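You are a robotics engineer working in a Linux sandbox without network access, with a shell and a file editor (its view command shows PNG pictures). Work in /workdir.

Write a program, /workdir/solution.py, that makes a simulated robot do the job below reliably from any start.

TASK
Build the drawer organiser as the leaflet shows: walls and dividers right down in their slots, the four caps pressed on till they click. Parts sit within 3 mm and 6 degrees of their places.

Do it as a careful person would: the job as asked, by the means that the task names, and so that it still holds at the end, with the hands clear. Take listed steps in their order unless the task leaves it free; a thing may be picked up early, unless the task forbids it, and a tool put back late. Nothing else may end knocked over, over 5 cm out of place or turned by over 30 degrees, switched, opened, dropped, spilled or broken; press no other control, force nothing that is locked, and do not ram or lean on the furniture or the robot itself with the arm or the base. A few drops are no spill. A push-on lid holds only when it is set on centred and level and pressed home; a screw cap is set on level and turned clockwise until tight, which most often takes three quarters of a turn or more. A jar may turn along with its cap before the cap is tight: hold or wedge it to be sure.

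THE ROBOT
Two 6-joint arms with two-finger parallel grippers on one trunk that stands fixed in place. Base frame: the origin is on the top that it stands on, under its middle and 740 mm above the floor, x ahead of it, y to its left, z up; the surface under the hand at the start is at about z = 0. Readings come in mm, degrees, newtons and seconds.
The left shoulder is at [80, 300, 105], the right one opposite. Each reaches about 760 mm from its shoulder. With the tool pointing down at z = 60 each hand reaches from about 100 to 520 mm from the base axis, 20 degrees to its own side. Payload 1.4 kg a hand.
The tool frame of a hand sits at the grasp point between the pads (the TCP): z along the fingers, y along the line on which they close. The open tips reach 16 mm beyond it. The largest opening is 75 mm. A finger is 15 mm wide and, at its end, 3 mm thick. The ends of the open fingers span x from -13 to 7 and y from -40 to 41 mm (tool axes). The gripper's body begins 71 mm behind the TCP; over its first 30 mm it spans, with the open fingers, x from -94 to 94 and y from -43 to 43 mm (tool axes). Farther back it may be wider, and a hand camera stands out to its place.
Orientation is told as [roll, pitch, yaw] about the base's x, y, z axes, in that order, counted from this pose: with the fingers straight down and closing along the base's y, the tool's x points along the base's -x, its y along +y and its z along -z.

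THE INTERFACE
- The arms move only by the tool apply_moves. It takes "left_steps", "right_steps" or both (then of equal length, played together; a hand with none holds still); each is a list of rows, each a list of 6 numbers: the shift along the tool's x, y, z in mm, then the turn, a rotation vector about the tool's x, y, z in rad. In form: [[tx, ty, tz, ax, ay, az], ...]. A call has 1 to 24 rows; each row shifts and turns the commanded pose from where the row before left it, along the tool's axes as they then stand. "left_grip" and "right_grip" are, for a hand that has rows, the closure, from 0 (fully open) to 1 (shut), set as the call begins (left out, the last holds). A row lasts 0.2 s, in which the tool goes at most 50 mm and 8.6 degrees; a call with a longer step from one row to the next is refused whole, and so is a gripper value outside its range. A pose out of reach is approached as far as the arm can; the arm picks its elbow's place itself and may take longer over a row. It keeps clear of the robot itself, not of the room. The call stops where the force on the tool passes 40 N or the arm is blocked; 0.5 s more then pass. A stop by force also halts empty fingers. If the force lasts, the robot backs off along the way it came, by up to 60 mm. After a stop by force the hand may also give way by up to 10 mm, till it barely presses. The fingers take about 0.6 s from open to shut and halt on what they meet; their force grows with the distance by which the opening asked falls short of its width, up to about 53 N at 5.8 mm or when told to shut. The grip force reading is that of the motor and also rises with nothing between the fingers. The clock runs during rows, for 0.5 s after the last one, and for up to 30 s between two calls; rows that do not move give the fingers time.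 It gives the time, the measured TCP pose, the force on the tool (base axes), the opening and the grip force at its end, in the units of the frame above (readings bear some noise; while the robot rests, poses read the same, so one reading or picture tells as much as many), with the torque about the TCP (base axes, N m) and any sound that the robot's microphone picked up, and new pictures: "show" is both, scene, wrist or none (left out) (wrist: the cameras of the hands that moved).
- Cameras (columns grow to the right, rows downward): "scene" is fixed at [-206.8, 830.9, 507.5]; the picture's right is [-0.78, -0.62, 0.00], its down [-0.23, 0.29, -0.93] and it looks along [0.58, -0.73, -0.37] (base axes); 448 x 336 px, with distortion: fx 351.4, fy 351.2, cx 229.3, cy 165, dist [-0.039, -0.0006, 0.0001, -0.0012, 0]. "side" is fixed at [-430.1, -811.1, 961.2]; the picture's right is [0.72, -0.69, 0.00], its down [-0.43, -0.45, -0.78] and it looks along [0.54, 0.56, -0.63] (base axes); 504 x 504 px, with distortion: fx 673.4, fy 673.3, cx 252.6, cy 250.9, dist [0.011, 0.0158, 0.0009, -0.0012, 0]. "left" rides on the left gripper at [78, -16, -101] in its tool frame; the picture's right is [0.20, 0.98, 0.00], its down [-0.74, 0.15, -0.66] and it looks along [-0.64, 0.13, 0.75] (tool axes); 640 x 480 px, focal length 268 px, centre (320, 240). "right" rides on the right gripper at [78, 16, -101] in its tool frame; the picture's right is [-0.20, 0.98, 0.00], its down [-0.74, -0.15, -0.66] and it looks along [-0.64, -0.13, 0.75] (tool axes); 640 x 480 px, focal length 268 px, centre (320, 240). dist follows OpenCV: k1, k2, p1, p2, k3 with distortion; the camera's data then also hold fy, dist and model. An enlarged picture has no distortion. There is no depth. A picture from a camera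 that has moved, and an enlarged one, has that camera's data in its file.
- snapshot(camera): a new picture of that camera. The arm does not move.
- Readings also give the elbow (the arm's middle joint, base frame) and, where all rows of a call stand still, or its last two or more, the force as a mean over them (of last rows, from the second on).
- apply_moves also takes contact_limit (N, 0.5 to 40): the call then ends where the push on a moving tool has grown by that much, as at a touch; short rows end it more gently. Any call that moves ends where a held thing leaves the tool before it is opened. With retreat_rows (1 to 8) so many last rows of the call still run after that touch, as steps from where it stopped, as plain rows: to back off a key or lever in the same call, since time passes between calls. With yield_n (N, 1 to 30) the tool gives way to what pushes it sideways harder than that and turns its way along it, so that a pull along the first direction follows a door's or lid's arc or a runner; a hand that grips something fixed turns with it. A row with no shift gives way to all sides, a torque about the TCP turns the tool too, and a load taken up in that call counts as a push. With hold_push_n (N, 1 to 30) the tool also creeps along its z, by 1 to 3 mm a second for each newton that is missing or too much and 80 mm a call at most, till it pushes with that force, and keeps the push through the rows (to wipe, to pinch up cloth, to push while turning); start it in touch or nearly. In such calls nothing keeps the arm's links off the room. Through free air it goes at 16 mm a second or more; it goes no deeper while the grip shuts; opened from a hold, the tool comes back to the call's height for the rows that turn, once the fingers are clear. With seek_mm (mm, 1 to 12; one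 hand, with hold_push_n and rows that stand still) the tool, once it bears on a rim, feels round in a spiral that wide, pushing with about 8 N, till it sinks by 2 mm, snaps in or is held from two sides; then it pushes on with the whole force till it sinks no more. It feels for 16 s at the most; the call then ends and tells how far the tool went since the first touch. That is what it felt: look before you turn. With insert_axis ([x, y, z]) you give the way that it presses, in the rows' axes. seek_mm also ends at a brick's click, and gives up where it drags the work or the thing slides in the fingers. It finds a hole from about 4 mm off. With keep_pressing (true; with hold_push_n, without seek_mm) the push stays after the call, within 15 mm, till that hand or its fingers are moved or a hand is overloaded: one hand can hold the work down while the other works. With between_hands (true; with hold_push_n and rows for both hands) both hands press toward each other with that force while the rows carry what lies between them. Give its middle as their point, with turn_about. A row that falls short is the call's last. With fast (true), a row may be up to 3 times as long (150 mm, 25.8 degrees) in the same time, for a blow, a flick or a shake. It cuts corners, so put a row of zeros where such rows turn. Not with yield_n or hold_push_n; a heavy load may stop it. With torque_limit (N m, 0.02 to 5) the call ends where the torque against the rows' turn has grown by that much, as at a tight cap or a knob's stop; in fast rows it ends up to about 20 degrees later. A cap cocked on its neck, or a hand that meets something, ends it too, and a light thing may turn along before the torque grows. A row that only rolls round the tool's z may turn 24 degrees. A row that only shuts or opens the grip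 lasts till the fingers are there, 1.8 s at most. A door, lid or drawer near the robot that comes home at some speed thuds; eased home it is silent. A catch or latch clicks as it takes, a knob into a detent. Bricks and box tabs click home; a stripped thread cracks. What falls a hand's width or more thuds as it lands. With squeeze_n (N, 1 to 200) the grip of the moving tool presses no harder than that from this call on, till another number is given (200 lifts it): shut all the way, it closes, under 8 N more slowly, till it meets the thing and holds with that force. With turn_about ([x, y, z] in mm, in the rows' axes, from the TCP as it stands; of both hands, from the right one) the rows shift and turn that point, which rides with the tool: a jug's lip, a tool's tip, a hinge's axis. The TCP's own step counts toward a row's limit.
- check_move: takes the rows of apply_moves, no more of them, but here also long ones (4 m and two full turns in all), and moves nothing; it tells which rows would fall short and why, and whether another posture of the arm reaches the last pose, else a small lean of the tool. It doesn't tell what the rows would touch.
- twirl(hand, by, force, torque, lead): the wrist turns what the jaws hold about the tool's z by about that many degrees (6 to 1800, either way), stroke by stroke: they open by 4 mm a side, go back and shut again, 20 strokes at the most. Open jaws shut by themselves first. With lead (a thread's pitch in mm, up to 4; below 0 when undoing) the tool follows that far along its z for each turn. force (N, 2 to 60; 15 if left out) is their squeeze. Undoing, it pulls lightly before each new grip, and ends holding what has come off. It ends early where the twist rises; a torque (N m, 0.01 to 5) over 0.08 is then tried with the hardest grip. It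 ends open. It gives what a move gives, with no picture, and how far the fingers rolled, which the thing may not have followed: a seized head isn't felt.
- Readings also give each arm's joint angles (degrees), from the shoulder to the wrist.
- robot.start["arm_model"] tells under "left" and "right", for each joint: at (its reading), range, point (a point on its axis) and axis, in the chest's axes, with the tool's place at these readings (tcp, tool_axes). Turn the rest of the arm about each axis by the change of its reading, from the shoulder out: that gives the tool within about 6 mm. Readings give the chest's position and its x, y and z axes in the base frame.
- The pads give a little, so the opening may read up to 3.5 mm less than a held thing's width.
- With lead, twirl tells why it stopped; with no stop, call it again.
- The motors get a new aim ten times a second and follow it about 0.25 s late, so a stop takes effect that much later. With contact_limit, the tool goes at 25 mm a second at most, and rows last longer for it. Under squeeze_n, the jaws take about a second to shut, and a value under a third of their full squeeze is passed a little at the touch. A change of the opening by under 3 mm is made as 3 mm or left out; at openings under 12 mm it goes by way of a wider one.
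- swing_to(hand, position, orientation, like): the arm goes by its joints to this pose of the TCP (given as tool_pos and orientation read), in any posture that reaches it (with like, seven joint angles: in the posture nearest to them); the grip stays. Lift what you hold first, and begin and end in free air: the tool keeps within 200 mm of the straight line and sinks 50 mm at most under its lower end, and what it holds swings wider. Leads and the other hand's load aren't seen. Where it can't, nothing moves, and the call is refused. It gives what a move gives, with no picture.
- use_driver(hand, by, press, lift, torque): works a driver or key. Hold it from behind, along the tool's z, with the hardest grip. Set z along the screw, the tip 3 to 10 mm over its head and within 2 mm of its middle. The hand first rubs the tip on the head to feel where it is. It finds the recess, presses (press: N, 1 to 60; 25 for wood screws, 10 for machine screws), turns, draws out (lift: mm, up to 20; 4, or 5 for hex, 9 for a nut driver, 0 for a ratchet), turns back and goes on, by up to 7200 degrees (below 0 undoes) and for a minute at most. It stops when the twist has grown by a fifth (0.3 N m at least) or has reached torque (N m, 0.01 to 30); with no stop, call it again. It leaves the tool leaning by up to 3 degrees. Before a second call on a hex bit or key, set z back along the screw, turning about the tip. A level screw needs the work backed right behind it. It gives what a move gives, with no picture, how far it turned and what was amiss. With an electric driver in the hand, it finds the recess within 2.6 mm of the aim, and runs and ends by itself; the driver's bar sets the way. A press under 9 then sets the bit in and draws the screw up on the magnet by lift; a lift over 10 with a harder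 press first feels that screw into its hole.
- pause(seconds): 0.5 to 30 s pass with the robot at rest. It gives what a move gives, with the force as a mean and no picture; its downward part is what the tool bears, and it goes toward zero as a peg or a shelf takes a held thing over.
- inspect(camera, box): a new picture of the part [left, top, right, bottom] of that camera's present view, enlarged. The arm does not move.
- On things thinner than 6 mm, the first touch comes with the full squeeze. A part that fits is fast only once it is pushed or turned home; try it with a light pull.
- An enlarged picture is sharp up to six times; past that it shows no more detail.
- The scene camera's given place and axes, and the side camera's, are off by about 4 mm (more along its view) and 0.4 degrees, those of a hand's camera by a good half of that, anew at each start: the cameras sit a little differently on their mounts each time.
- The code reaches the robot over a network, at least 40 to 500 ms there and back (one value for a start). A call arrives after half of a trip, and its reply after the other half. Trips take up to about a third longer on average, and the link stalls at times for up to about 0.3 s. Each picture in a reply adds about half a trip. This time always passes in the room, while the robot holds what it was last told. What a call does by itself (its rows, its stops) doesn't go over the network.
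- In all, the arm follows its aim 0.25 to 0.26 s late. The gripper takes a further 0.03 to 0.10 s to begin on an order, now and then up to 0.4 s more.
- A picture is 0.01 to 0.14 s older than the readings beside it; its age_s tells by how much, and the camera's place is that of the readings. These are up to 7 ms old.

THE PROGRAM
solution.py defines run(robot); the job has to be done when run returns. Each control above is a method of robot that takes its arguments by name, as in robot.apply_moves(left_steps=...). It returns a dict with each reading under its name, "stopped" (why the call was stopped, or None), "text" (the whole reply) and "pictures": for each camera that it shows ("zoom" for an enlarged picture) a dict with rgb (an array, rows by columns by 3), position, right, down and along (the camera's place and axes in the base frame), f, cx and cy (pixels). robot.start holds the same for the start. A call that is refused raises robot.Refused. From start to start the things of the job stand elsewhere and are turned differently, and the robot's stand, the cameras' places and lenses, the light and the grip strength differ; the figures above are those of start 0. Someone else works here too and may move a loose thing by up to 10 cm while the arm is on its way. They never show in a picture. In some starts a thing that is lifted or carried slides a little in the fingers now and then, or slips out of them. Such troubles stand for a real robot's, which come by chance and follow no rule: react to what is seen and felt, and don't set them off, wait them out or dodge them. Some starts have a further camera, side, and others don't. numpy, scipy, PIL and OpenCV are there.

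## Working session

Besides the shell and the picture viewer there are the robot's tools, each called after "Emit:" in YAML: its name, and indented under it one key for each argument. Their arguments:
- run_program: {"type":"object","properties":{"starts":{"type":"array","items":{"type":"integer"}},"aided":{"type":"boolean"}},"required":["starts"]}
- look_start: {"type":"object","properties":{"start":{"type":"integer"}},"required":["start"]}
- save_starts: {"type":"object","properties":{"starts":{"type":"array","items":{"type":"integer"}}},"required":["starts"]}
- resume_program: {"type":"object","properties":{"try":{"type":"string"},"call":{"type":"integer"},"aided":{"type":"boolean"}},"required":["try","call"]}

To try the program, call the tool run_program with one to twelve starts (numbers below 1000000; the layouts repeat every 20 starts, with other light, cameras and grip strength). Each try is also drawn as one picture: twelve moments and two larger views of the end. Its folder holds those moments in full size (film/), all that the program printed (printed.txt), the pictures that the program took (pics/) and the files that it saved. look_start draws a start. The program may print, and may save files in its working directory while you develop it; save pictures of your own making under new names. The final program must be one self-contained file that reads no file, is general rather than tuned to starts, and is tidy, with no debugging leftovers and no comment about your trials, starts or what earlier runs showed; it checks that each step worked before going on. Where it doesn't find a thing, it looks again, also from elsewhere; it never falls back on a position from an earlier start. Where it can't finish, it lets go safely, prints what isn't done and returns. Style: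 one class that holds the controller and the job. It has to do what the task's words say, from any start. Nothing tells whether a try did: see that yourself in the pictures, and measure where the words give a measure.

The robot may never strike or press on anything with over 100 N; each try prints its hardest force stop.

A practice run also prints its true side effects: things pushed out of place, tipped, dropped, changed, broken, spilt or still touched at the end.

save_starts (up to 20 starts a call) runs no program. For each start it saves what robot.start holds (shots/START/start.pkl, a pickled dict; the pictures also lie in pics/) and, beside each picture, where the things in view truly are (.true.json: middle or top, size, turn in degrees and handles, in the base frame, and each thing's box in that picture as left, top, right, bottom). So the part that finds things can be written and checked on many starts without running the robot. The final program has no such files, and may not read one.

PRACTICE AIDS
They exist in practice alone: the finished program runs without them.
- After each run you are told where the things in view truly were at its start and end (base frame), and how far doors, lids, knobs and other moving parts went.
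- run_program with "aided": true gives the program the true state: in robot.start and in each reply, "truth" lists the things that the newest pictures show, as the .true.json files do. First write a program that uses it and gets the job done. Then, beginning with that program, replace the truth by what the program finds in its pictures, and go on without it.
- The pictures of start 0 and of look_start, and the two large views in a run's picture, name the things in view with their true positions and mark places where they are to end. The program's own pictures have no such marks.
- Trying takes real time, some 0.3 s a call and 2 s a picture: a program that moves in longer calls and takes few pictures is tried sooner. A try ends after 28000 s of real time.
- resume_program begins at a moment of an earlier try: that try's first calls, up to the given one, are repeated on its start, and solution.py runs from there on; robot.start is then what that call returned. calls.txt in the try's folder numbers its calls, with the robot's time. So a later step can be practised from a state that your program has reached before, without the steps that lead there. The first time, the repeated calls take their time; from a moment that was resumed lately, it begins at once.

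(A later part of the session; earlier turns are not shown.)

```bash
cd /workdir/dev; cat src/f_motion.py src/h_plan.py src/i_insert.py
```

```text
    # -----------------------------------------------------------------------------------------
    # Moving

    def send(self, hand, commands=(), still=0, opening=None, **options):
        """Plays commanded poses, then some still rows; returns whether all of it ran."""
        arm = self.arms[hand]
        path = [arm.command]
        for goal in commands:
            start, step = path[-1], untwist(inverse(path[-1]) @ goal)
            count = int(max(norm(step[:3]) / 45, norm(step[3:]) / .14)) + 1
            path.extend(start @ twist(np.outer(np.arange(1, count + 1) / count, step)))
        path = np.array(path + path[-1:] * still)
        rows = untwist(inverse(path[:-1]) @ path[1:])
        if opening is not None:
            options[hand + "_grip"] = float(np.clip(1 - opening / 75, 0, 1))
        for first in range(0, len(rows), 24):
            reply = self.robot.apply_moves(**{hand + "_steps": rows[first:first + 24].tolist()}, **options)
            self.take_readings(reply)
            if reply["stopped"]:
                arm.command = tool_reading(reply, hand)
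                return False
        arm.command = path[-1]
        return True

    def take_readings(self, reply):
        self.reply = reply
        self.snaps += "snap" in reply["text"]
        for hand, arm in self.arms.items():
            self.note_joints(hand, solve_joints(hand, tool_reading(reply, hand)))
            arm.opening = reply[hand + "_grip_width"]

    def send_joints(self, hand, joints, **options):
        return self.send(hand, links(hand, np.clip(joints, JOINT_LOW, JOINT_HIGH))[-1], **options)

    def line(self, hand, goal, pace=15, **options):
        """Moves the tool straight to goal, by pace mm a row."""
        start = self.tool(hand)
        step = untwist(inverse(start) @ goal)
        count = int(max(norm(step[:3]), 200 * norm(step[3:])) / pace) + 1
        joints = self.joints_for(hand, start @ twist(np.outer(np.arange(1, count + 1) / count, step)))
        joints += FRICTION * np.tanh((joints - self.arms[hand].joints) / .3)
        reached = np.cumprod(np.isfinite(joints).all(1)) > 0
        return reached[0] and self.send_joints(hand, joints[reached], **options) and reached[-1]

    def miss(self, hand, goal, points):
        """How far points, given in the tool's frame, are from where the pose goal puts them."""
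        return carry(self.tool(hand), points) - carry(goal, points)

    def settle(self, hand, goal, points, sideways=.5, upright=1.5, tries=5):
        """Works against the joints' friction until the points are near enough to their aims."""
        arm = self.arms[hand]
        for _ in range(tries):
            miss = self.miss(hand, goal, points)
            if norm(miss[:, :2]).max() < sideways and np.abs(miss[:, 2]).max() < upright:
                return True
            aim = self.joints_for(hand, goal)
            lead = np.clip(solve_joints(hand, arm.command) - arm.joints, -.8, .8)
            way = np.sign(aim - arm.joints) * (np.abs(aim - arm.joints) > .12)
            lead += way * np.maximum(0, FRICTION / 2 - way * lead)
            if not np.isfinite(aim + lead).all() or not self.send_joints(hand, [aim + lead]):
                break
        return False

    def room(self, *without):
        """Everything on the table but these parts."""
        return make_room([(self.assembly, self.bottom()), (ROBOT, EYE), *self.racks, *self.fixtures,
                          *((part.shape, part.pose) for part in self.parts
                            if part.state == "loose" and not any(part is other for other in without))])

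    def bulk(self, hand, opening):
        """Spheres round the hand and what it holds."""
        spheres, part = hand_spheres(hand, opening), self.arms[hand].part
        if part:
            points = carry(part.hold, part.shape.points[::2])
            spheres = np.vstack([spheres, np.c_[points, np.ones(len(points))]])
        return spheres

    def body(self, hand, bare=False):
        """Spheres round this arm's links and hand as they stand and, unless bare, what it holds."""
        frames = self.frames(hand)
        corners = np.array([frame[:3, 3] for frame in frames[1:5]])
        bones = np.linspace(corners[:-1], corners[1:], 7).reshape(-1, 3)
        spheres = (hand_spheres if bare else self.bulk)(hand, self.arms[hand].opening)
        return np.vstack([np.c_[bones, np.full(len(bones), 42)],
                          np.c_[carry(frames[-1], spheres[:, :3]), spheres[:, 3]]])

    def route(self, hand, goal, opening):
        """A path of joint angles to goal that keeps clear of everything known, or None."""
        start, room, other = self.arms[hand].joints, self.room(), self.body(OTHER[hand])
        spheres = self.bulk(hand, max(opening, self.arms[hand].opening))
        errors, foot = self.joint_errors(hand, goal), self.foot(hand)
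        wrist = np.array([(0, 0, z, 45) for z in (0, 40, 80)])

        def gaps(joints):
            frames = links(hand, joints + errors)
            tools = foot @ frames[-1]
            return (tools, (carry(tools, spheres[:, :3])[..., 2] - spheres[:, 3]).min(1),
                    np.min([clearance(room, tools, spheres, enough=20),
                            clearance(room, foot @ frames[4], wrist, enough=20),
                            sphere_gaps(other, tools, spheres)], 0))

        def path_through(corners):
            path = []
            for a, b in zip(corners, corners[1:]):
                count = int(np.abs((b - a) * [1.6, 1.6, 1.3, 1, 1, .7]).max() / 1.5) + 1
                path.extend(a + np.outer(np.arange(1, count + 1) / count, b - a))

        ends, end_heights, end_gaps = gaps(np.array([start, goal]))
        raise_by = np.array([0, -1, 0, 0, 0, 0])
        plans = [[start + a * raise_by, goal + b * raise_by]
                 for a, b in sorted(product((0, 7, 15, 26), repeat=2), key=sum)]
        for _ in range(150):
            a, b = (end + self.random.uniform(4, 24) * raise_by
                    + self.random.normal(size=6) * [2, 3, 5, 5, 3, 3] for end in (start, goal))
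            between = (a + b) / 2 + self.random.normal(size=6) * [12, 8, 12, 12, 12, 25] + 8 * raise_by
            plans.append(list(np.clip([a, between, b], JOINT_LOW + 3, JOINT_HIGH - 3)))
        for floor, plan in product((CLUTTER + 18, 0), plans):
            path = path_through([start, *plan, goal])
            for stride in (6, 1):
                tools, height, gap = gaps(path[::stride])
                away = norm(tools[:, None, :3, 3] - ends[:, :3, 3]) + 2 * angle_between(tools[:, None], ends)
                beyond = np.maximum(away - 60, 0)
                if ((gap < np.minimum(16, (end_gaps - 1.5 + .2 * beyond).min(1))).any()
                        or (height < np.minimum(floor, (end_heights - 2 + .4 * beyond).min(1))).any()):
                    break
            else:
                return path
        return None

    def travel(self, hand, goal, opening=None):
        """Goes to these joint angles by a free path; the other arm makes way if it is empty."""
        arm = self.arms[hand]
        if np.abs(goal - REST * MIRROR[hand]).max() > 1 and not self.arms[OTHER[hand]].part:
            self.rest(OTHER[hand])
        path = self.route(hand, goal, opening or arm.opening) if np.isfinite(goal).all() else None
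        if path is None:
            return False
        marks = [0]
        for index in range(len(path)):
            ramp = min(len(marks), 1 + (len(path) - index) // 3, 5)
            if index - marks[-1] >= ramp or index == len(path) - 1:
                marks.append(index)
        if not self.send_joints(hand, path[marks[1:]], still=1, opening=opening):
            return False
        # What the joints miss by beyond their friction is an error in the reckoned command.
        arm.command = links(hand, arm.joints - .85 * np.clip(arm.joints - goal, -.7, .7))[-1]
        return True

    def rest(self, hand):
        if np.abs(self.arms[hand].joints - REST * MIRROR[hand]).max() > 3:
            self.travel(hand, REST * MIRROR[hand])

    def press(self, hand, stages, point, **options):
        """Goes through stages of (pose, force, rows), leaning on the soft joints so as to push
        down with each force at point, which is given in the tool's frame."""
        path = [solve_joints(hand, self.arms[hand].command)]
        for goal, force, rows in stages:
            aim = self.joints_for(hand, goal)
            aim += FRICTION * np.tanh((aim - self.arms[hand].joints) / .3)
            levers = jacobian(self.frames(hand, aim), carry(goal, point[None])[0])[:3] / RAD / 1000
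            step = aim + levers[2] * -force / STIFFNESS - path[-1]
            path.extend(path[-1] + np.outer(np.arange(1, rows + 1) / rows, step))
        return np.isfinite(path).all() and self.send_joints(hand, path[1:], **options)

    # -----------------------------------------------------------------------------------------
    # Planning the grips

    def leeway(self, hand, tools):
        """By how many degrees the joints keep within their ranges at these tool poses."""
        offsets = self.state[self.arms[hand].slots][OFFSET]
        return joint_room(solve_joints(hand, inverse(self.foot(hand)) @ tools) - offsets)

    def effort(self, hand, kind, poses, grasps, room, rise, care=1.0):
        """What each grasp costs with the part in each pose, from which it is to rise that far.
        Grasps without room to come, grip and go cost infinitely much."""
        tools = (poses[:, None] @ grasps).reshape(-1, 4, 4)
        width = np.tile(widths(kind, grasps), len(poses))
        index = np.flatnonzero(tools[:, 2, 2] < .1)
        tools, width = tools[index], width[index]
        leeway, gap = np.full((2, len(index)), 40.0)
        for step in (EYE, shift(z=rise), pose(position=STAND_OFF * way_out(tools))):
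            keep = leeway > 6 * care
            leeway[keep] = np.minimum(leeway[keep], self.leeway(hand, (step @ tools)[keep]))
        for size, (back, spare) in product(np.unique(width), ((0, 0), (0, 10), (10, 10), (22, 10), (38, 10))):
            keep = (leeway > 6 * care) & (gap > 1.8 * care) & (width == size)
            away = pose(position=back * way_out(tools[keep])) @ tools[keep]
            gap[keep] = np.minimum(gap[keep], clearance(room, away, hand_spheres(hand, size + spare), enough=12))
        tilt = np.degrees(np.arccos(np.clip(-tools[:, 2, 2], -1, 1)))
        cost = np.full(len(poses) * len(grasps), np.inf)
        cost[index] = np.where((leeway > 6 * care) & (gap > 1.8 * care),
                               (tilt / 45) ** 2 + 6 / np.maximum(leeway, 1) + 3 / np.maximum(gap, .5), np.inf)
        return cost.reshape(len(poses), len(grasps))

    def seat_effort(self, hand, kind, place, grasps, room, care=1.0):
        """The same for putting the part in, each way round that it fits."""
        seats = self.bottom() @ place @ ALIKE[kind] @ shift(z=4 * (kind == "cap"))
        return 1.5 * self.effort(hand, kind, seats, grasps, room, MOUTHS[kind][0] + 14, care)

    def resting_poses(self, kind, room, count=70):
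        """Poses in which the part can stand free on the table or on the bare bottom."""
        draw = self.random.uniform
        poses = np.vstack([shift(draw(170, 560, 600), draw(-330, 330, 600)),
                           self.bottom() @ shift(draw(-95, 95, 60), draw(-60, 60, 60), 12)])
        poses = self.random.permutation(poses @ turn("z", draw(-180, 180, len(poses))))
        ends = FEET[kind][:, 0]
        space = np.array([(x, 0, 28, 25) for x in np.linspace(ends[0], ends[-1], 7)])
        return poses[clearance(room, poses, space, False) > 2][:count] @ shift(z=-FEET[kind][0, 2])

    def plan(self, part, place, care=1.0):
        """The cheapest way to get a part to its place: a hand, its grasp, and that hand's next move."""
        kind, room, grasps = part.kind, self.room(part), GRASPS[part.kind]
        holder = [hand for hand, arm in self.arms.items() if arm.part is part]
        if holder:
            starts, care = [(holder[0], inverse(part.hold)[None], np.zeros(1))], .3
        else:
            starts = []
            for hand in SIDE:
                cost = self.effort(hand, kind, part.pose[None], grasps.poses, room, STAND_OFF, care)[0]
                cost += grasps.cost + self.random.uniform(0, 2, len(cost)) * part.failures
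                if np.isfinite(cost).any():
                    starts.append((hand, grasps.poses[np.isfinite(cost)], cost[np.isfinite(cost)]))
        plans = [Record(cost=np.inf, move=None)]

        def offer(move, hand, holds, costs, goals):
            goal, hold = np.unravel_index(costs.argmin(), costs.shape)
            plans.append(Record(cost=costs[goal, hold], move=move, hand=hand, grasp=holds[hold], goal=goals[goal]))

        def cheapest():
            return min(plans, key=lambda plan: plan.cost)

        for hand, holds, costs in starts:
            offer("put", hand, holds, costs + self.seat_effort(hand, kind, place, holds, room, care)
                  + 3 * part.failures * bool(holder), place @ ALIKE[kind])
        if not starts or cheapest().cost < SET_DOWN + (2 if holder else 5):
            return cheapest()
        remain = {hand: grasps.cost + self.seat_effort(hand, kind, place, grasps.poses, room).min(0)
                  for hand in SIDE}
        rests = self.resting_poses(kind, room)
        if kind in SMALL and len(rests):
            at_rest = {hand: self.effort(hand, kind, rests, grasps.poses, room, STAND_OFF) for hand in SIDE}
            onward = SET_DOWN + np.min([(at_rest[hand] + np.minimum(remain[hand], DETOUR)).min(1)
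                                        for hand in SIDE], 0)[:, None]
            for hand, holds, costs in starts:
                offer("set down", hand, holds,
                      costs + self.effort(hand, kind, rests, holds, room, 25, care) + onward, rests)
            remain = {hand: np.minimum(remain[hand], grasps.cost + (at_rest[hand] + onward).min(0))
                      for hand in SIDE}
        if cheapest().cost > HANDOVER + (3 if holder else 6):
            plans += [self.plan_handover(kind, *start, remain[OTHER[start[0]]], room) for start in starts]
        if not np.isfinite(cheapest().cost) and np.isfinite(list(remain.values())).any():
            # No one handover will do: pass it over for a good grip, to be passed back.
            remain = np.where(grasps.cost < 1, DETOUR + grasps.cost, np.inf)
            plans += [self.plan_handover(kind, *start, remain, room) for start in starts]
        return cheapest()

    def plan_handover(self, kind, giver, holds, costs, remain, room):
        """The cheapest way to pass the part to the other hand, for each grasp of which remain is left."""
        taker, grasps, best = OTHER[giver], GRASPS[kind].poses, Record(cost=np.inf, move=None)
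        first, second = (index.ravel() for index in np.meshgrid(
            np.argsort(costs)[:24], np.flatnonzero(np.isfinite(remain))))
        across = inverse(holds[first]) @ grasps[second]
        gap = np.where(across[:, 2, 2] < .75, 15.0, 0)
        for size, other in set(zip(widths(kind, holds[first]), widths(kind, grasps[second]))):
            pairs = (widths(kind, holds[first]) == size) & (widths(kind, grasps[second]) == other)
            for back, (gives, takes) in [(0, (0, 0)), *product((0, 8, 20), ((0, 1), (1, 0)))]:
                keep = pairs & (gap > 2.5)
                moved = shift(z=back * gives) @ across[keep] @ shift(z=-back * takes)
                gap[keep] = np.minimum(gap[keep], sphere_gaps(hand_spheres(giver, size + 12 * gives), moved,
                                                              hand_spheres(taker, other + 12 * takes)))
        pair_cost = np.where(gap > 2.5, HANDOVER + costs[first] + remain[second] + 10 / np.maximum(gap, 1), np.inf)
        pairs = np.flatnonzero(np.isfinite(pair_cost))
        if not len(pairs):
            return best
        tools = pose(Rotation.random(9000, random_state=self.random).as_matrix(),
                     self.random.uniform((240, -130, 120), (470, 130, 260), (9000, 3)))
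        tools, ease = self.in_the_air(giver, tools, room)
        for pair in pairs[np.argsort(pair_cost[pairs] + self.random.uniform(0, 1, len(pairs)))[:60]]:
            if pair_cost[pair] < best.cost:
                takers, cost = self.in_the_air(taker, tools @ across[pair], room, ease)
                part = carry(takers @ inverse(grasps[second[pair]]), SHAPES[kind].points[::4])
                cost = np.where(part[..., 2].min(1) > CLUTTER + 20, cost + pair_cost[pair], np.inf)
                if len(cost) and cost.min() < best.cost:
                    best = Record(cost=cost.min(), move="hand over", hand=giver, grasp=holds[first[pair]],
                                  goal=takers[cost.argmin()] @ inverse(grasps[second[pair]]),
                                  next_grasp=grasps[second[pair]], gap=gap[pair])
        return best

    def in_the_air(self, hand, tools, room, cost=0):
        """Those tool poses that suit a handover, and cost with theirs added."""
        back = tools @ shift(z=-STAND_OFF)
        leeway = np.minimum(self.leeway(hand, tools), self.leeway(hand, back))
        keep, spheres = leeway > 8, hand_spheres(hand, 40)
        keep[keep] = clearance(make_room([]), tools[keep], spheres, enough=200) > CLUTTER + 15
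        keep[keep] = clearance(room, back[keep], spheres) > 20
        return tools[keep], (cost + 12 / np.maximum(leeway, 1) + tools[:, 2, 3] / 500)[keep]

    # -----------------------------------------------------------------------------------------
    # Putting a held part in its place

    def feet(self, hand, place):
        """How far the held part's feet are from their seats, in the place's axes."""
        part = self.arms[hand].part
        now = inverse(self.bottom() @ place) @ self.tool(hand) @ part.hold
        return carry(now, FEET[part.kind]) - FEET[part.kind]

    def enter(self, hand, place, height, aside):
        """Tries once to get past the mouth at this height; walls lean in with one edge first."""
        part = self.arms[hand].part
        mouth = self.bottom() @ place @ shift(*aside, height)
        feet, back = carry(part.hold, FEET[part.kind]), inverse(part.hold)
        if "wall" in part.kind:
            def at(side, degrees, ahead, z):
                return (mouth @ shift(0, side * (3 + ahead), z) @ turn("x", -side * degrees)
                        @ shift(y=-3 * side) @ back)

            side = max((1, -1), key=lambda side: joint_room(self.joints_for(hand, at(side, LEAN, 0, 0))))
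            over = at(side, LEAN, -2.5, 4)
            stages = [(at(side, LEAN, -2.5, -5), 0, 4), (at(side, LEAN, 3, -6), 0, 4),
                      (at(side, 0, 3, -7), 0, 5), (at(side, 0, 0, -12), 0, 3)]
        else:
            over = shift(z=3.5) @ mouth @ back
            stages = [(shift(z=-2) @ mouth @ back, 0, 3), (shift(z=-10) @ mouth @ back, 0, 3)]
        if not self.line(hand, shift(z=1) @ over, pace=6):
            return False
        self.settle(hand, over, feet, 1 if "wall" in part.kind else .6)
        say("over", self.feet(hand, place))
        self.press(hand, stages, feet.mean(0))
        say("in", self.robot.n, self.feet(hand, place))
        return self.feet(hand, place)[:, 2].max() < height - 4.5

    def lower(self, hand, place, goal):
        """Lowers the part in its slot step by step; returns whether it got down to this height."""
        part = self.arms[hand].part
        seat, point = self.bottom() @ place, carry(part.hold, FEET[part.kind]).mean(0)
        lowest, stuck = np.inf, 0
        while stuck < 2:
            feet = self.feet(hand, place)
            say("lower", self.robot.n, feet, stuck)
            if feet[:, 2].max() < goal + 3.5:
                return True
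            if np.abs(feet[:, :2]).max() > 6 or np.ptp(feet[:, 2]) > 7:
                return False
            height = feet[:, 2].mean()
            stuck, lowest = (0, height) if height < lowest - 3 else (stuck + 1, lowest)
            step = seat @ shift(z=max(height - 14, goal or -4))
            if not self.press(hand, [(step @ inverse(part.hold), 0, 4)], point):
                return False
        return False

    def insert(self, hand, place, attempt):
        """Takes the held part through each mouth down to its seat; returns whether it is there."""
        mouths = MOUTHS[self.arms[hand].part.kind]
        for height, below in zip(mouths, (*mouths[1:], None)):
            for aside in np.roll(DITHER, -3 * attempt, 0)[:3 if height < mouths[0] else 2]:
                if self.enter(hand, place, height, aside):
                    break
            else:
                return False
            if not self.lower(hand, place, below + 6 if below else 0):
                return False
        return True
```

```bash
cd /workdir/dev; cat src/g_look.py
```

```text
    # -----------------------------------------------------------------------------------------
    # Looking

    def camera(self, hand):
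        return self.tool(hand) @ self.mount(hand)

    def view(self, hand, points=None):
        """A picture from this hand, enlarged round the points if they fill little of it."""
        camera = self.camera(hand)
        half = 320
        if points is not None:
            pixels, depth = project(Record(pose=camera, focal=268, centre=np.array([320, 240])), points)
            sharpest = max(56, 19000 / depth.min())
            low, high = np.clip([pixels.min(0), pixels.max(0)], 0, [640, 480])
            half = 4 * int(np.ceil(max(sharpest, *((high - low) / [2, 1.5] + 8)) / 4))
        if half < 260:
            size = np.array([half, half * 3 // 4])
            middle = np.clip(np.int32((low + high) / 2), size, [640, 480] - size)
            box = np.r_[middle - size, middle + size].tolist()
            picture = self.robot.inspect(camera=hand, box=box)["pictures"]["zoom"]
        else:
            picture = self.robot.snapshot(camera=hand)["pictures"][hand]
        view = make_view(picture, camera, hand, self.arms[hand].opening, self.arms[hand].tint)
        arms = np.vstack([self.body(hand)[:14], self.body(OTHER[hand], True)])
        mask_out(view, arms, np.inf if points is None else depth.max() - 14)
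        return view

    def outlooks(self, hand, spots, slants, distances):
        """Random joint angles from which the camera looks at the spots, so many degrees from
        straight down; with each, the way to the camera and how many of the spots are hidden."""
        def spin(axis, low, high):
            return turn(axis, self.random.uniform(low, high, 4000))

        target = spots.mean(0)
        cameras = (shift(*target) @ spin("z", -180, 180) @ spin("y", *slants)
                   @ shift(z=self.random.uniform(*distances, 4000)) @ spin("z", -180, 180)
                   @ DOWN @ spin("x", -32, -12) @ spin("y", -25, 25))
        tools = cameras @ inverse(self.mount(hand))
        joints = self.joints_for(hand, tools)
        keep, spheres = (joint_room(joints) > 8) & (tools[:, 2, 2] < -.35), self.bulk(hand, 0)
        keep[keep] = clearance(self.room(), tools[keep], spheres) > 22
        keep[keep] = clearance(make_room([]), tools[keep], spheres, enough=200) > CLUTTER + 22
        eyes = cameras[keep, None, :3, 3]
        unseen = hidden(self.room(*self.near(target, 25)), eyes, spots)
        if self.arms[OTHER[hand]].part:
            other = self.body(OTHER[hand])
            unseen |= behind_spheres(self.body(OTHER[hand], True), eyes, spots)
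            crowded = sphere_gaps(np.vstack([other, other - [0, 0, 70, 0]])[::2], tools[keep], spheres[::2]) < 35
            unseen = unseen + 99 * crowded[:, None]
        return joints[keep], eyes[:, 0] - target, unseen.sum(1)

    def vantage(self, hand, target, others=(), hurry=1, distance=160):
        """Joint angles with a clear view of target, from another side than the other views."""
        spots = target + [(0, 0, 14), (9, 9, 0), (9, -9, 0), (-9, 9, 0), (-9, -9, 0)]
        joints, ways, cost = self.outlooks(hand, spots, (10, 55), (distance, distance + 140))
        cost = cost + norm(ways) / 100 + hurry * norm(joints - self.arms[hand].joints) / 120
        for view in others:
            way = view.pose[:3, 3] - target
            cost += 10 * np.maximum(ways @ way / norm(way) / norm(ways) - .6, 0)
        return joints[cost.argmin()] if len(cost) else np.full(6, np.nan)

    def witness(self, hand):
        """Takes the other hand to where it sees the held part across this hand's line of sight."""
        part, tool = self.arms[hand].part, self.tool(hand)
        spots = carry(tool @ part.hold, np.vstack([FEET[part.kind], FEET[part.kind] + [0, 0, 5], part.shape.middle]))
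        joints, ways, cost = self.outlooks(OTHER[hand], spots, (40, 80), (160, 520))
        sight = self.camera(hand)[:3, 3] - spots.mean(0)
        cost = (cost + norm(ways) / 200 + 6 * (ways @ sight / norm(sight) / norm(ways)) ** 2
                - 1.5 * np.abs(ways @ tool[:3, 1]) / norm(ways))
        say("witness", np.sort(cost)[:1], ways[np.argsort(cost)[:1]])
        return any(cost[index] < 50 and self.travel(OTHER[hand], joints[index], 0) for index in np.argsort(cost)[:3])

    def near(self, point, distance):
        return [part for part in self.parts if part.state == "loose"
                and norm(middle_of(part.shape, part.pose) - point) < distance]

    def look_at(self, target, radius, earlier=(), count=3):
        """Close views of a ball round target from several sides."""
        views = []
        for hand in sorted(SIDE, key=lambda hand: -target[1] * SIDE[hand]) * 2:
            while (len(views) < count and not self.arms[hand].part
                   and self.travel(hand, self.vantage(hand, target, [*earlier, *views], 1, 130 + radius), 0)):
                views.append(self.view(hand, target + radius * COMPASS))
        return views

    def blockers(self, part=None):
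        """The (shape, pose) pairs that can hide a part."""
        return [(self.assembly, self.bottom()), *self.racks,
                *((other.shape, other.pose) for other in self.parts
                  if other.state == "loose" and other is not part)]

    def follow_bottom(self, hand, points=None):
        """Calibrates by a new view from this hand, looking wider and wider for a bottom that was
        moved; returns the view, or None."""
        before, view = self.doubt.copy(), self.view(hand, points)
        for distance, degrees in ((1, .4), (5, 2), (20, 6), (50, 15)):
            self.unsettle(distance, degrees)
            start = self.state[-3:].copy()
            fit, matched = self.calibrate([view])
            if matched:
                say("plate", hand, float(fit.quality), fit.count, distance, self.state[-3:] - start)
                shot(self, [view], [(self.assembly, self.bottom())] + self.in_hands(), "plate")
                return view
            self.doubt = before.copy()
        say("NO PLATE", hand, float(fit.quality), fit.count)
        shot(self, [view], [(self.assembly, self.bottom())] + self.in_hands(), "noplate")
        return None

    def over_bottom(self, point):
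        return (np.abs(carry(inverse(self.bottom()), point[None])[0, :2]) < [150, 115]).all()

    # -----------------------------------------------------------------------------------------
    # Finding things

    def get_bearings(self):
        """Finds the bottom, and from views of it each arm's errors and each camera's tint."""
        self.fixtures, found = [(UNSEEN, EYE)], False
        for hand, arm in self.arms.items():
            tints, views = [], []
            for index in range(20):
                if len(views) == 11:
                    break
                if found and index >= len(CALIBRATION_POSES):
                    target = self.bottom()[:3, 3] + self.random.uniform(-1, 1, 3) * [60, 60, 0]
                    joints = self.vantage(hand, target, views[-1:], -2 * (index % 2))
                else:
                    joints = CALIBRATION_POSES[index % len(CALIBRATION_POSES)] * MIRROR[hand]
                if not self.travel(hand, joints, 0):
                    continue
                view = self.view(hand)
                tints.append(table_colours(view))
                rough = None if found else self.spot_bottom(view)
                if rough is not None:
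                    self.place_bottom(hand, rough)
                if (found or rough is not None) and self.calibrate([view])[1]:
                    found = True
                    views.append(view)
            if len(views) < 4:
                raise RuntimeError("the bottom was not found")
            arm.tint = np.median(np.vstack(tints[:len(CALIBRATION_POSES)]), 0)

    def look_round(self, jitter=0):
        return [self.view(hand) for hand, joints in product(SIDE, OVERVIEW_POSES)
                if not self.arms[hand].part
                and self.travel(hand, joints * MIRROR[hand] + self.random.uniform(-1, 1, 6) * jitter, 0)]

    def find_racks(self, views):
        """Finds the racks with their panels, and the leaflet; returns whether the racks are sure."""
        pieces, fits = [(SHAPES["bottom"], self.bottom())], {}
        for index in (1, 0, 1, 0):
            if index not in fits:
                fit = find_rack(views, *RACKS[index], make_room(pieces), self.random)
                say("rack", float(fit.quality), fit.pose[:3, 3])
                if fit.quality > .45:
                    fits[index] = fit
                    pieces.append((block_shape([(-120, -110, 0), (120, 110, 60)]), fit.pose))
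        if len(fits) < 2:
            return False
        for index, (rack, load) in enumerate(RACKS):
            self.racks.append((rack, fits[index].pose))
            self.parts += [make_part(kind, fits[index].pose @ T) for kind, T in load]
        leaflet = find_leaflet(views, self.random)
        self.fixtures = [] if leaflet is None else [(STAND, leaflet)]
        return True

    def examine(self, part, T, quick=False):
        """The best fit of a part near the pose T, from up to three rounds of views, or None."""
        kind, shape, earlier, best = part.kind, part.shape, [], None
        for _ in range(3):
            views, others = self.look_at(middle_of(shape, T), shape.radius + 20, earlier), self.blockers(part)
            if not views:
                break
            fit = (find_small(views, kind, middle_of(shape, T), others, self.random) if kind in SMALL
                   else find_panel(views, kind, [T], others, self.random))
            fit.sure = fit.quality > (.68 if kind in SMALL else .55) and fit.margin > 20
            say("examine", kind, middle_of(shape, fit.pose), "q", float(fit.quality), "mg", float(fit.margin), "col", float(fit.colour), "tilt", float(np.degrees(np.arccos(fit.pose[2, 2]))))
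            shot(self, views, [(shape, fit.pose)], "examine", T, others)
            if fit.colour < .5:
                break
            if best is None or (fit.sure, fit.quality) > (best.sure, best.quality):
                best, T = fit, fit.pose
            if fit.sure or quick:
                break
            earlier = views
        return best if best and best.quality > (.3 if kind == "cap" else .45) else None

    def find_lost(self, kind, views):
        """Finds the lost parts of this kind in views of the whole table."""
        shape, lost, doubtful = SHAPES[kind], self.all_of(kind, "lost"), []

        def claimed(T, gap):
            room = make_room([(shape, self.whereabouts(part)) for part in self.all_of(kind, "loose", "placed")])
            return clearance(room, T[None], np.append(shape.middle, 0)[None], False)[0] < gap

        def add(fit):
            if lost and not claimed(fit.pose, 2):
                part = lost.pop(0)
                part.state, part.pose, part.sure = "loose", fit.pose, fit.sure

        for part in lost:
            part.sought = True
        if kind in SMALL:
            guesses = [shift(*spot - shape.middle) for spot in find_spots(views, kind, self.room())]
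        else:
            seats = [self.bottom() @ place @ shift(z=z) for _, place in self.open_places([kind]) for z in (0, 30)]
            fit = find_panel(views, kind, [lost[0].pose, *seats], self.blockers(), self.random)
            say("panel", kind, middle_of(shape, fit.pose), float(fit.quality), float(fit.colour))
            shot(self, views, [(shape, fit.pose)], "panel", lost[0].pose, self.blockers())
            guesses = [fit.pose]
        for T in guesses:
            if lost and not claimed(T, 9 if kind in SMALL else 0):
                fit = self.examine(lost[0], T, kind == "cap")
                if fit and (fit.sure or kind == "cap" and fit.colour > .7):
                    add(fit)
                elif fit:
                    doubtful.append(fit)
        for fit in sorted(doubtful, key=lambda fit: -fit.quality):
            add(fit)

    def all_of(self, kind, *states):
        return [part for part in self.parts if part.kind == kind and part.state in states]

    def whereabouts(self, part):
        for hand, arm in self.arms.items():
            if arm.part is part:
                return self.tool(hand) @ part.hold
        return self.bottom() @ part.place if part.state == "placed" else part.pose

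    def survey(self):
        """Finds the racks, the leaflet, the posts and the caps."""
        for jitter in (0, 6, 10):
            views = self.look_round(jitter)
            if self.find_racks(views):
                break
        else:
            raise RuntimeError("the racks were not found")
        for kind in SMALL:
            self.parts += [make_part(kind, self.bottom(), "lost") for _ in PLACES[kind]]
            self.find_lost(kind, views)

    def sight(self, hand, part):
        """Corrects a part's pose from the hand that is about to grip it; returns whether it shows."""
        shape, T = part.shape, self.whereabouts(part)
        views, others = [self.view(hand, carry(T, shape.points))], self.blockers(part)
        if part.state == "held":
            views.append(of_held(self.view(OTHER[hand], carry(T, shape.points))))
            spread = doubts(1.5, 1.5, 1.5, 1, 1, 1)
        elif part.kind in SMALL:
            spread = doubts(1.5, 1.5, .7, 1.5, 1.5, 2)
        else:
            spread = doubts(2, 2, .4, .7, .2, .5, T)
        fit = locate(views, shape, T, spread, others)
        say("sight", part.kind, hand, "q", float(fit.quality), fit.count, deg(untwist(fit.pose @ inverse(T), carry(T, shape.middle[None])[0])))
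        shot(self, views, [(shape, fit.pose)], "sight", T, others)
        seen = fit.quality > .5 and fit.count > 15
        part.pose = fit.pose if seen else T
        return seen

    def check_hold(self, hand, witnessed):
        """Corrects the held part's pose in the hand, allowing for it having slid between the pads;
        returns whether that pose is sure."""
        part, hands = self.arms[hand].part, [hand, OTHER[hand]][:1 + witnessed]
        views = [self.view(each, carry(self.whereabouts(part), part.shape.points)) for each in hands]
        if witnessed and self.over_bottom(self.whereabouts(part)[:3, 3]):
            self.calibrate(views[1:])
        views[0] = of_held(views[0])
        views[0].pose, tool, others = self.camera(hand), self.tool(hand), self.blockers()
        T = tool @ part.hold
        if witnessed:
            spread = doubts(1, .7, 1, .6, 2 if part.kind in SMALL else .5, .6, tool)
        else:
            spread = doubts(.6, .6, .5, .6, 2 if part.kind in SMALL else .4, .6, tool) / (1 + 2 * part.checked)
        fit = firm = refine(views, part.shape, T, spread, others, (10, 8, 6, 4, 3, 2, 2))
        for scale in (1, 3.5):
            slid = locate(views, part.shape, fit.pose, doubts(4 * scale, .4, 4 * scale, .3, 6 * scale, .3, tool), others)
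            if slid.quality > fit.quality + (.03 if witnessed else .08) and apart(part.shape, slid.pose, fit.pose) > 1:
                fit = slid
            if fit.quality > .6:
                break
        say("hold", len(views), float(firm.quality), float(slid.quality), fit.count, "mv", float(apart(part.shape, slid.pose, firm.pose)), "SLID" * int(fit is not firm), deg(untwist(inverse(tool) @ fit.pose @ inverse(part.hold), part.hold[:3, 3])))
        shot(self, views, [(part.shape, fit.pose)], "hold", T, others)
        if fit.quality > .45:
            part.hold, part.checked = inverse(tool) @ fit.pose, True
        return fit.quality > .45 and (witnessed or fit is firm)

    def check_seat(self, part, views):
        """The fit of a placed part, which may stand too high in its slot."""
        seat = self.bottom() @ part.place
        others = [(SHAPES["bottom"], self.bottom())] + [
            (other.shape, self.whereabouts(other)) for other in self.parts
            if other is not part and other.state != "lost"]
        pitch = 3 if part.kind in SMALL else .4
        firm = refine(views, part.shape, seat, doubts(.7, .7, 1, 1, pitch, .4, seat), others, (4, 3, 2, 2))
        high = locate(views, part.shape, shift(z=4) @ seat, doubts(1, 1, 6, 1, pitch + 2, .5, seat), others)
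        fit = high if high.quality > firm.quality + .12 else firm
        fit.heights = (carry(inverse(seat) @ fit.pose, FEET[part.kind]) - FEET[part.kind])[:, 2]
        say("seat", part.kind, float(firm.quality), float(high.quality), fit.count, fit.heights)
        return fit
```

```bash
cd /workdir/dev; cat src/j_job.py
```

```text
    # -----------------------------------------------------------------------------------------
    # Gripping and letting go

    def holding(self, hand):
        """Whether the hand still has its part; one that it has lost is marked so."""
        arm, part = self.arms[hand], self.arms[hand].part
        if part and abs(arm.opening + .9 - widths(part.kind, inverse(part.hold))) > 2.5:
            say("LOST", part.kind, float(arm.opening), middle_of(part.shape, self.whereabouts(part)))
            part.pose, part.state, part.sought = self.whereabouts(part), "lost", False
            arm.part, self.shaken = None, True
            self.line(hand, shift(z=STAND_OFF) @ self.tool(hand), pace=7)
        return arm.part is not None

    def grip(self, hand, part, grasp):
        """Closes the hand on a loose part, or on one in the other hand; returns whether it has it."""
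        arm, width, loose = self.arms[hand], widths(part.kind, grasp), part.state == "loose"
        expected = self.whereabouts(part)
        goal = expected @ grasp
        way = way_out(goal) if loose else -goal[:3, 2]
        back = pose(position=np.outer((0, 10, 22, STAND_OFF), way)) @ goal
        opening = next((width + spare for spare in (20, 15) if loose and clearance(
            self.room(part), back, hand_spheres(hand, width + spare), False).min() > 4), width + 11)
        if not self.travel(hand, self.joints_for(hand, back[-1]), opening):
            return False
        if not loose and not self.holding(OTHER[hand]):
            return False
        if not self.sight(hand, part) and not part.failures:
            part.sure = False
            return False
        if apart(part.shape, part.pose, expected) > 7:
            return False
        goal, tip = part.pose @ grasp, np.array([[0, 0, 12]])
        if self.line(hand, shift(*way * 16) @ goal, pace=10):
            self.settle(hand, shift(*way * 16) @ goal, tip, 2, 3)
            if self.line(hand, goal, pace=6):
                self.settle(hand, goal, tip, 1, .8)
                say("grip miss", self.miss(hand, goal, tip))
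                self.send(hand, still=6, opening=0)
        say("width", float(arm.opening))
        if abs(arm.opening + .9 - width) > 1:
            self.send(hand, still=3, opening=opening)
            self.line(hand, shift(*way * STAND_OFF) @ self.tool(hand), pace=8)
            part.sure = False
            return False
        part.hold = squared(inverse(self.tool(hand)) @ part.pose, part.shape)
        arm.part, part.state, part.checked = part, "held", False
        return True

    def let_go(self, hand, hold, way=(0, 0, 1)):
        """Takes the strain off the joints, opens a little and draws back."""
        arm = self.arms[hand]
        self.send_joints(hand, [arm.joints])
        self.send(hand, still=3, opening=widths(arm.part.kind, inverse(hold)) + 12)
        arm.part = None
        self.line(hand, shift(*STAND_OFF * np.array(way)) @ self.tool(hand), pace=7, still=1)

    def pick_up(self, hand, part, grasp):
        if not self.grip(hand, part, grasp):
            return False
        points, rise = carry(part.pose, part.shape.points), STAND_OFF
        if self.over_bottom(points.mean(0)) and part.kind != "post":
            rise = max(rise, CLUTTER - points[:, 2].min())
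        self.line(hand, shift(z=rise) @ self.tool(hand), pace=7, still=1)
        return True

    def bring(self, hand, T, spare=0):
        """Carries the held part to this pose, or up to spare higher; returns whether it got there."""
        goal = T @ inverse(self.arms[hand].part.hold)
        goal = shift(z=spare * (self.leeway(hand, shift(z=spare) @ goal) > 3)) @ goal
        arrived = self.travel(hand, self.joints_for(hand, goal))
        return self.holding(hand) and arrived

    def set_down(self, hand, T):
        """Stands the held part free, to be gripped anew."""
        part = self.arms[hand].part
        if not (self.bring(hand, shift(z=20) @ T, 10) and self.check_hold(hand, self.witness(hand))):
            return False
        goal, feet = T @ inverse(part.hold), carry(part.hold, FEET[part.kind])
        if clearance(self.room(), goal[None], hand_spheres(hand, 36))[0] < 0:
            return False
        if not self.line(hand, shift(z=4) @ goal, pace=6):
            return False
        self.settle(hand, shift(z=3) @ goal, np.vstack([feet, feet + 60 * part.hold[:3, 2]]), 1.5, 1.5)
        self.press(hand, [(shift(z=-3) @ goal, 0, 5)], feet.mean(0))
        if not self.holding(hand):
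            return False
        part.pose = shift(*self.miss(hand, goal, feet).mean(0) * [1, 1, 0]) @ T
        part.state, part.sure = "loose", True
        self.let_go(hand, part.hold)
        return True

    def lay_down(self, hand):
        """Lays the held part on a free spot of the table, however it then comes to rest."""
        part, draw, spheres = self.arms[hand].part, self.random.uniform, self.bulk(hand, 50)
        tools = (shift(draw(200, 500, 6000), draw(-400, 400, 6000)) @ turn("z", draw(-180, 180, 6000))
                 @ turn("y", draw(-60, 40, 6000)) @ turn("x", draw(-60, 60, 6000)) @ DOWN)
        tools = shift(z=1 - clearance(make_room([]), tools, spheres, enough=200)) @ tools
        tools = tools[np.minimum(self.leeway(hand, tools), self.leeway(hand, shift(z=40) @ tools)) > 6]
        cost = middle_of(part.shape, tools @ part.hold)[:, 2] - clearance(self.room(), tools, spheres, False, 60)
        for goal in tools[np.argsort(cost)[:8]]:
            if self.holding(hand) and self.travel(hand, self.joints_for(hand, shift(z=40) @ goal)):
                self.line(hand, goal, pace=6)
                break
        if self.holding(hand):
            part.pose, part.state, part.sought = self.whereabouts(part), "lost", False
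            self.let_go(hand, part.hold)

    def hand_over(self, giver, T, grasp):
        part, taker = self.arms[giver].part, OTHER[giver]
        before = part.hold
        if not self.bring(giver, T):
            return False
        if not self.check_hold(giver, False):
            self.check_hold(giver, self.witness(giver))
        if not self.holding(giver) or apart(part.shape, part.hold, before) > 3:
            return False
        if not self.grip(taker, part, grasp):
            return False
        self.let_go(giver, before, -self.tool(giver)[:3, 2])
        self.rest(giver)
        return True

    def take_aim(self, hand, careful):
        """Sees where the bottom and the held part are; returns whether both are sure."""
        if not careful and self.follow_bottom(hand) and self.check_hold(hand, False):
            return True
        witnessed = self.witness(hand)
        found = [self.follow_bottom(each) for each in [OTHER[hand]] * witnessed + [hand]]
        return any(found) and self.holding(hand) and self.check_hold(hand, witnessed)

    def put(self, hand, place):
        """Puts the held part into its place and lets go; returns whether it went in."""
        part, snaps = self.arms[hand].part, self.snaps
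        above = place @ shift(z=MOUTHS[part.kind][0] + 12)
        for attempt in range(3):
            expected = self.bottom() @ above @ inverse(part.hold)
            if not self.bring(hand, self.bottom() @ above, 4 if part.kind in SMALL else 12):
                return False
            if not self.take_aim(hand, attempt or part.failures or part.kind in SMALL):
                return False
            if apart(part.shape, self.bottom() @ above, expected @ part.hold) > 10:
                return False
            if self.insert(hand, place, attempt + 3 * part.failures) and self.holding(hand):
                self.let_go(hand, part.hold)
                self.note_placed(part, place)
                part.clicked = self.snaps > snaps
                return True
            self.shaken = True
            if not self.holding(hand):
                return False
            rise = above[2, 3] - place[2, 3] - self.feet(hand, place)[:, 2].min()
            self.send_joints(hand, [self.arms[hand].joints])
            self.line(hand, shift(z=rise) @ self.tool(hand), pace=4)
            if not self.holding(hand):
                return False
        return False

    def note_placed(self, part, place):
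        """Adds a part to the assembly or, with no place, takes it out."""
        part.state, part.place = "loose" if place is None else "placed", place
        self.assembly = joined([(SHAPES["bottom"], EYE)] + [(other.shape, other.place) for other in self.parts
                                                            if other.state == "placed"])
        self.unsettle(.5, .2)

    # -----------------------------------------------------------------------------------------
    # Working with shut fingertips

    def hover_over(self, top, way=np.zeros(3)):
        """Takes a hand's shut fingertips over the point top, so that they can press there and go
        on by way. Returns the hand, its pose at the touch and the point that touches, or None."""
        draw, room = self.random.uniform, self.room()
        turns = turn("z", draw(-180, 180, 4000)) @ turn("y", draw(-60, 35, 4000)) @ turn("x", draw(-30, 30, 4000)) @ DOWN
        tips = np.array([(x, y, 16) for x in (-6, 4.5) for y in (-2.5, 2.5)])
        shares = np.exp(-carry(turns, tips - tips.mean(0))[..., 2] / .6)
        shares /= shares.sum(1, keepdims=True)
        points = shares @ tips
        vague = (shares * norm(tips - points[:, None])).sum(1)
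        tools, choices = shift(*top) @ turns @ pose(position=-points), []
        for hand in SIDE:
            keep = np.min([self.leeway(hand, shift(*step) @ tools) for step in (way, way * 0, (0, 0, 18))], 0) > 6
            for step in (way * 0, way / 2, way):
                keep[keep] = clearance(room, shift(*step + [0, 0, 5]) @ tools[keep], hand_spheres(hand, 0)) > 2
            for index in np.flatnonzero(keep)[:250]:
                levers = jacobian(self.frames(hand, self.joints_for(hand, tools[index])), top)[2] / RAD / 1000
                give = 30 * np.abs(levers / STIFFNESS)
                choices.append((give.max() + .3 * norm(give) + .5 * vague[index], hand, index))
        for cost, hand, index in sorted(choices)[:3]:
            if self.travel(hand, self.joints_for(hand, shift(z=16) @ tools[index]), 0):
                say("tip", hand, float(cost), float(vague[index]))
                return hand, tools[index], points[index]
        return None

    def push_home(self, part, spot, forces):
        """Presses on a spot of a placed part, harder and harder until it clicks."""
        before, snaps = self.bottom(), self.snaps
        part.pushes += 1
        reach = self.hover_over(carry(before @ part.place, spot[None])[0])
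        if reach is None:
            return
        hand, goal, point = reach
        self.follow_bottom(hand)
        goal = self.bottom() @ inverse(before) @ goal
        if self.line(hand, shift(z=4) @ goal, pace=5):
            self.settle(hand, shift(z=4) @ goal, point[None], 1, 2)
            self.press(hand, [(goal, 3, 3)], point)
            for force in forces:
                if self.snaps > snaps or not self.press(hand, [(goal, force, 4 if force < 30 else 1)], point):
                    break
                say("push", hand, force, self.miss(hand, goal, point[None]), np.array(self.reply[hand + "_force"]))
            self.press(hand, [(goal, 0, 4)], point)
        self.line(hand, shift(z=25) @ goal, pace=6)
        part.clicked |= self.snaps > snaps

    def press_cap(self, cap):
        self.push_home(cap, np.r_[2 * DITHER[cap.pushes], 10], (18, 27, 36, 44))

    def drag(self, part):
        """Drags a part that no hand can grip towards a spot where one can."""
        kind, room = part.kind, self.room(part)
        ways = carry(turn("z", self.random.uniform(0, 360, 16)), np.array([[35, 0, 0]]))[:, 0]
        spheres = np.c_[part.shape.points[::3], np.zeros(len(part.shape.points[::3]))]
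        poses = pose(position=ways) @ part.pose
        cost = np.min([self.effort(hand, kind, poses, GRASPS[kind].poses, room, STAND_OFF).min(1) for hand in SIDE], 0)
        cost = (np.minimum(cost, 10) - clearance(room, poses, spheres, False) / 4
                + norm(poses[:, :2, 3] - [330, 0]) / 50 + self.random.uniform(0, 2, len(ways)))
        middle = middle_of(part.shape, part.pose)
        column = middle + np.outer(np.arange(60), [0, 0, 1])
        inside = clearance(make_room([(part.shape, part.pose)]), pose(position=column), np.zeros((1, 4)), False) < 0
        part.sure, part.failures = False, part.failures + 1
        for way in ways[np.argsort(cost)[:4]]:
            reach = self.hover_over(column[inside.sum()], way)
            if reach:
                hand, goal, point = reach
                say("DRAG", kind, way)
                self.line(hand, shift(z=3) @ goal, pace=5)
                self.press(hand, [(goal, 4, 3), (shift(*1.3 * way) @ goal, 4, 10), (shift(*way) @ goal, 0, 3)], point)
                self.line(hand, shift(z=25) @ self.tool(hand), pace=6)
                part.pose = shift(*way * .7) @ part.pose
                return

    # -----------------------------------------------------------------------------------------
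    # The job

    def open_places(self, kinds):
        return [(kind, place) for kind in kinds for place in PLACES[kind] if not any(
            norm(part.place[:3, 3] - place[:3, 3]) < 1 for part in self.all_of(kind, "placed"))]

    def next_step(self):
        return next((kinds for kinds in STEPS if self.open_places(kinds)), None)

    def hardship(self, kind, place):
        """What it costs the better hand to put a part into this place."""
        grasps, room = GRASPS[kind], self.room(*self.parts)
        return min((grasps.cost + self.seat_effort(hand, kind, place, grasps.poses, room)).min() for hand in SIDE)

    def choose_direction(self):
        """Turns the bottom's frame half round if the notched panels are easier to bring that way."""
        costs = []
        for _ in range(2):
            self.state[-1] += 180
            costs.append(sum(min(self.plan(self.all_of(kind, "loose")[0], place).cost, 50)
                             for kind in ("long wall", "long divider") for place in PLACES[kind]))
        say("direction", np.array(costs))
        self.state[-1] += 180 * (costs[0] < costs[1])

    def look_again(self, kind):
        """Brings what is known of the parts of this kind up to date."""
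        for part in self.all_of(kind, "loose"):
            if not part.sure and (part.failures or not any(other.sure for other in self.all_of(kind, "loose"))):
                fit = self.examine(part, part.pose)
                part.state, part.pose = ("loose", fit.pose) if fit else ("lost", part.pose)
                part.sure, part.sought = True, False
        lost = self.all_of(kind, "lost")
        if lost and not (all(part.sought for part in lost) and self.all_of(kind, "loose")):
            below = middle_of(SHAPES[kind], lost[0].pose) * [1, 1, 0] + [0, 0, 30]
            self.find_lost(kind, self.look_round(5) + self.look_at(below, 130, count=4))
        # A part that slipped from the fingers may have fallen into its place.
        for part, (_, place) in product(self.all_of(kind, "loose"), self.open_places([kind])):
            gaps = apart(part.shape, self.bottom() @ place @ ALIKE[kind], part.pose)
            if gaps.min() < 4:
                self.note_placed(part, place @ ALIKE[kind][gaps.argmin()])

    def choose(self, kinds, parts):
        """The plan for the hardest open place that one of these parts can be brought to, or None."""
        places = sorted(self.open_places(kinds), key=lambda item: -self.hardship(*item))
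        places.sort(key=lambda item: not (parts[0].state == "held" and item[1] is self.aim))
        best = Record(cost=np.inf)
        for care, (kind, place) in product((1, .3), places):
            for part in parts:
                if part.kind == kind and best.cost > 4.5:
                    plan = self.plan(part, place, care)
                    if plan.cost < best.cost:
                        best, best.part, self.aim = plan, part, place
            if best.cost < np.inf:
                return best
        return None

    def advance(self, kinds):
        """Makes one move towards filling a place of these kinds."""
        holder = [hand for hand in SIDE if self.holding(hand)]
        for kind in () if holder else kinds:
            self.look_again(kind)
        loose = [part for kind in kinds for part in self.all_of(kind, "loose")]
        parts = [self.arms[hand].part for hand in holder] or [part for part in loose if part.sure]
        if not parts:
            return
        plan = self.choose(kinds, parts)
        if holder and (plan is None or parts[0].failures > 3):
            say("LAY DOWN", self.robot.n)
            parts[0].failures = 0
            return self.lay_down(holder[0])
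        if plan is None:
            return self.drag(min(parts, key=lambda part: part.failures))
        part = plan.part
        say("PLAN", self.robot.n, part.kind, part.state, part.pose[:3, 3].round(), "->", self.aim[:2, 3], plan.hand, plan.move, float(plan.cost), clock())
        if not holder:
            done = self.pick_up(plan.hand, part, plan.grasp)
        elif plan.move == "put":
            done = self.put(plan.hand, plan.goal)
        elif plan.move == "set down":
            done = self.set_down(plan.hand, plan.goal)
        else:
            done = self.hand_over(plan.hand, plan.goal, plan.next_grasp)
        part.failures = 0 if done else part.failures + 1
        if not done:
            failed(self)
        if part.state == "placed" and part.kind == "cap" and not part.clicked:
            self.press_cap(part)

    def view_assembly(self):
        """A view of the whole assembly from each hand."""
        views = []
        for hand in [*SIDE] * 2:
            middle = self.bottom()[:3, 3] + [0, 0, 60]
            if len(views) < 2 and self.travel(hand, self.vantage(hand, middle, views, 1, 280), 0):
                view = self.follow_bottom(hand)
                if view:
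                    view.seen_from = inverse(self.bottom()) @ view.pose
                    views.append(view)
        for view in views:
            view.pose = self.bottom() @ view.seen_from
        return views

    def review(self):
        """Checks that every placed part sits right down. One that doesn't is pressed, and at last
        counts as loose again. Returns whether all was well."""
        views, well, self.shaken = self.view_assembly(), True, False
        if not views:
            raise RuntimeError("the bottom was lost from sight")
        fits = [(part, self.check_seat(part, views)) for part in self.parts if part.state == "placed"]
        for part, fit in fits:
            if fit.quality < .4 or fit.heights.max() > 2:
                middle = middle_of(part.shape, self.whereabouts(part))
                fit = self.check_seat(part, self.look_at(middle, part.shape.radius + 15, count=2))
            gone, high = fit.quality < .25 and fit.count > 20, fit.heights.max() > 2.2
            if gone or high and part.pushes > 2:
                say("UNSEATED", part.kind)
                self.note_placed(part, None)
                part.pose, part.sure, part.failures, part.pushes, part.clicked = fit.pose, False, 1, 0, False
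            elif part.kind == "cap" and not part.clicked and part.pushes < 5:
                self.press_cap(part)
            elif high:
                say("HIGH", part.kind)
                foot, top = FEET[part.kind][fit.heights.argmax()], part.shape.solids[0, 1, 2]
                self.push_home(part, np.array([.7 * foot[0], 0, top + fit.heights.max()]), (8, 15))
            else:
                continue
            well = False
        return well

    def build(self):
        self.get_bearings()
        self.survey()
        self.choose_direction()
        idle = 0
        while idle < PATIENCE:
            kinds, placed = self.next_step(), sum(part.state == "placed" for part in self.parts)
            if kinds:
                checkpoint(self, kinds[0][:4] + kinds[0][-4:])
                self.advance(kinds)
            elif self.review():
                return
            idle = 0 if sum(part.state == "placed" for part in self.parts) > placed else idle + 1
            empty = not any(self.holding(hand) for hand in SIDE)
            if empty and self.next_step() and (self.shaken or self.next_step() != kinds):
                self.review()
        raise RuntimeError("no progress after many tries")

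    def run(self):
        try:
            self.build()
        except RuntimeError as trouble:
            print("Stopped:", trouble)
        for hand in SIDE:
            if self.holding(hand):
                self.lay_down(hand)
        for hand in SIDE:
            self.rest(hand)
        undone = [kind for kind, _ in self.open_places(PLACES)]
        undone += ["click of a cap" for cap in self.all_of("cap", "placed") if not cap.clicked]
        print("Not done: " + ", ".join(undone) if undone else "The organiser is built.")
```

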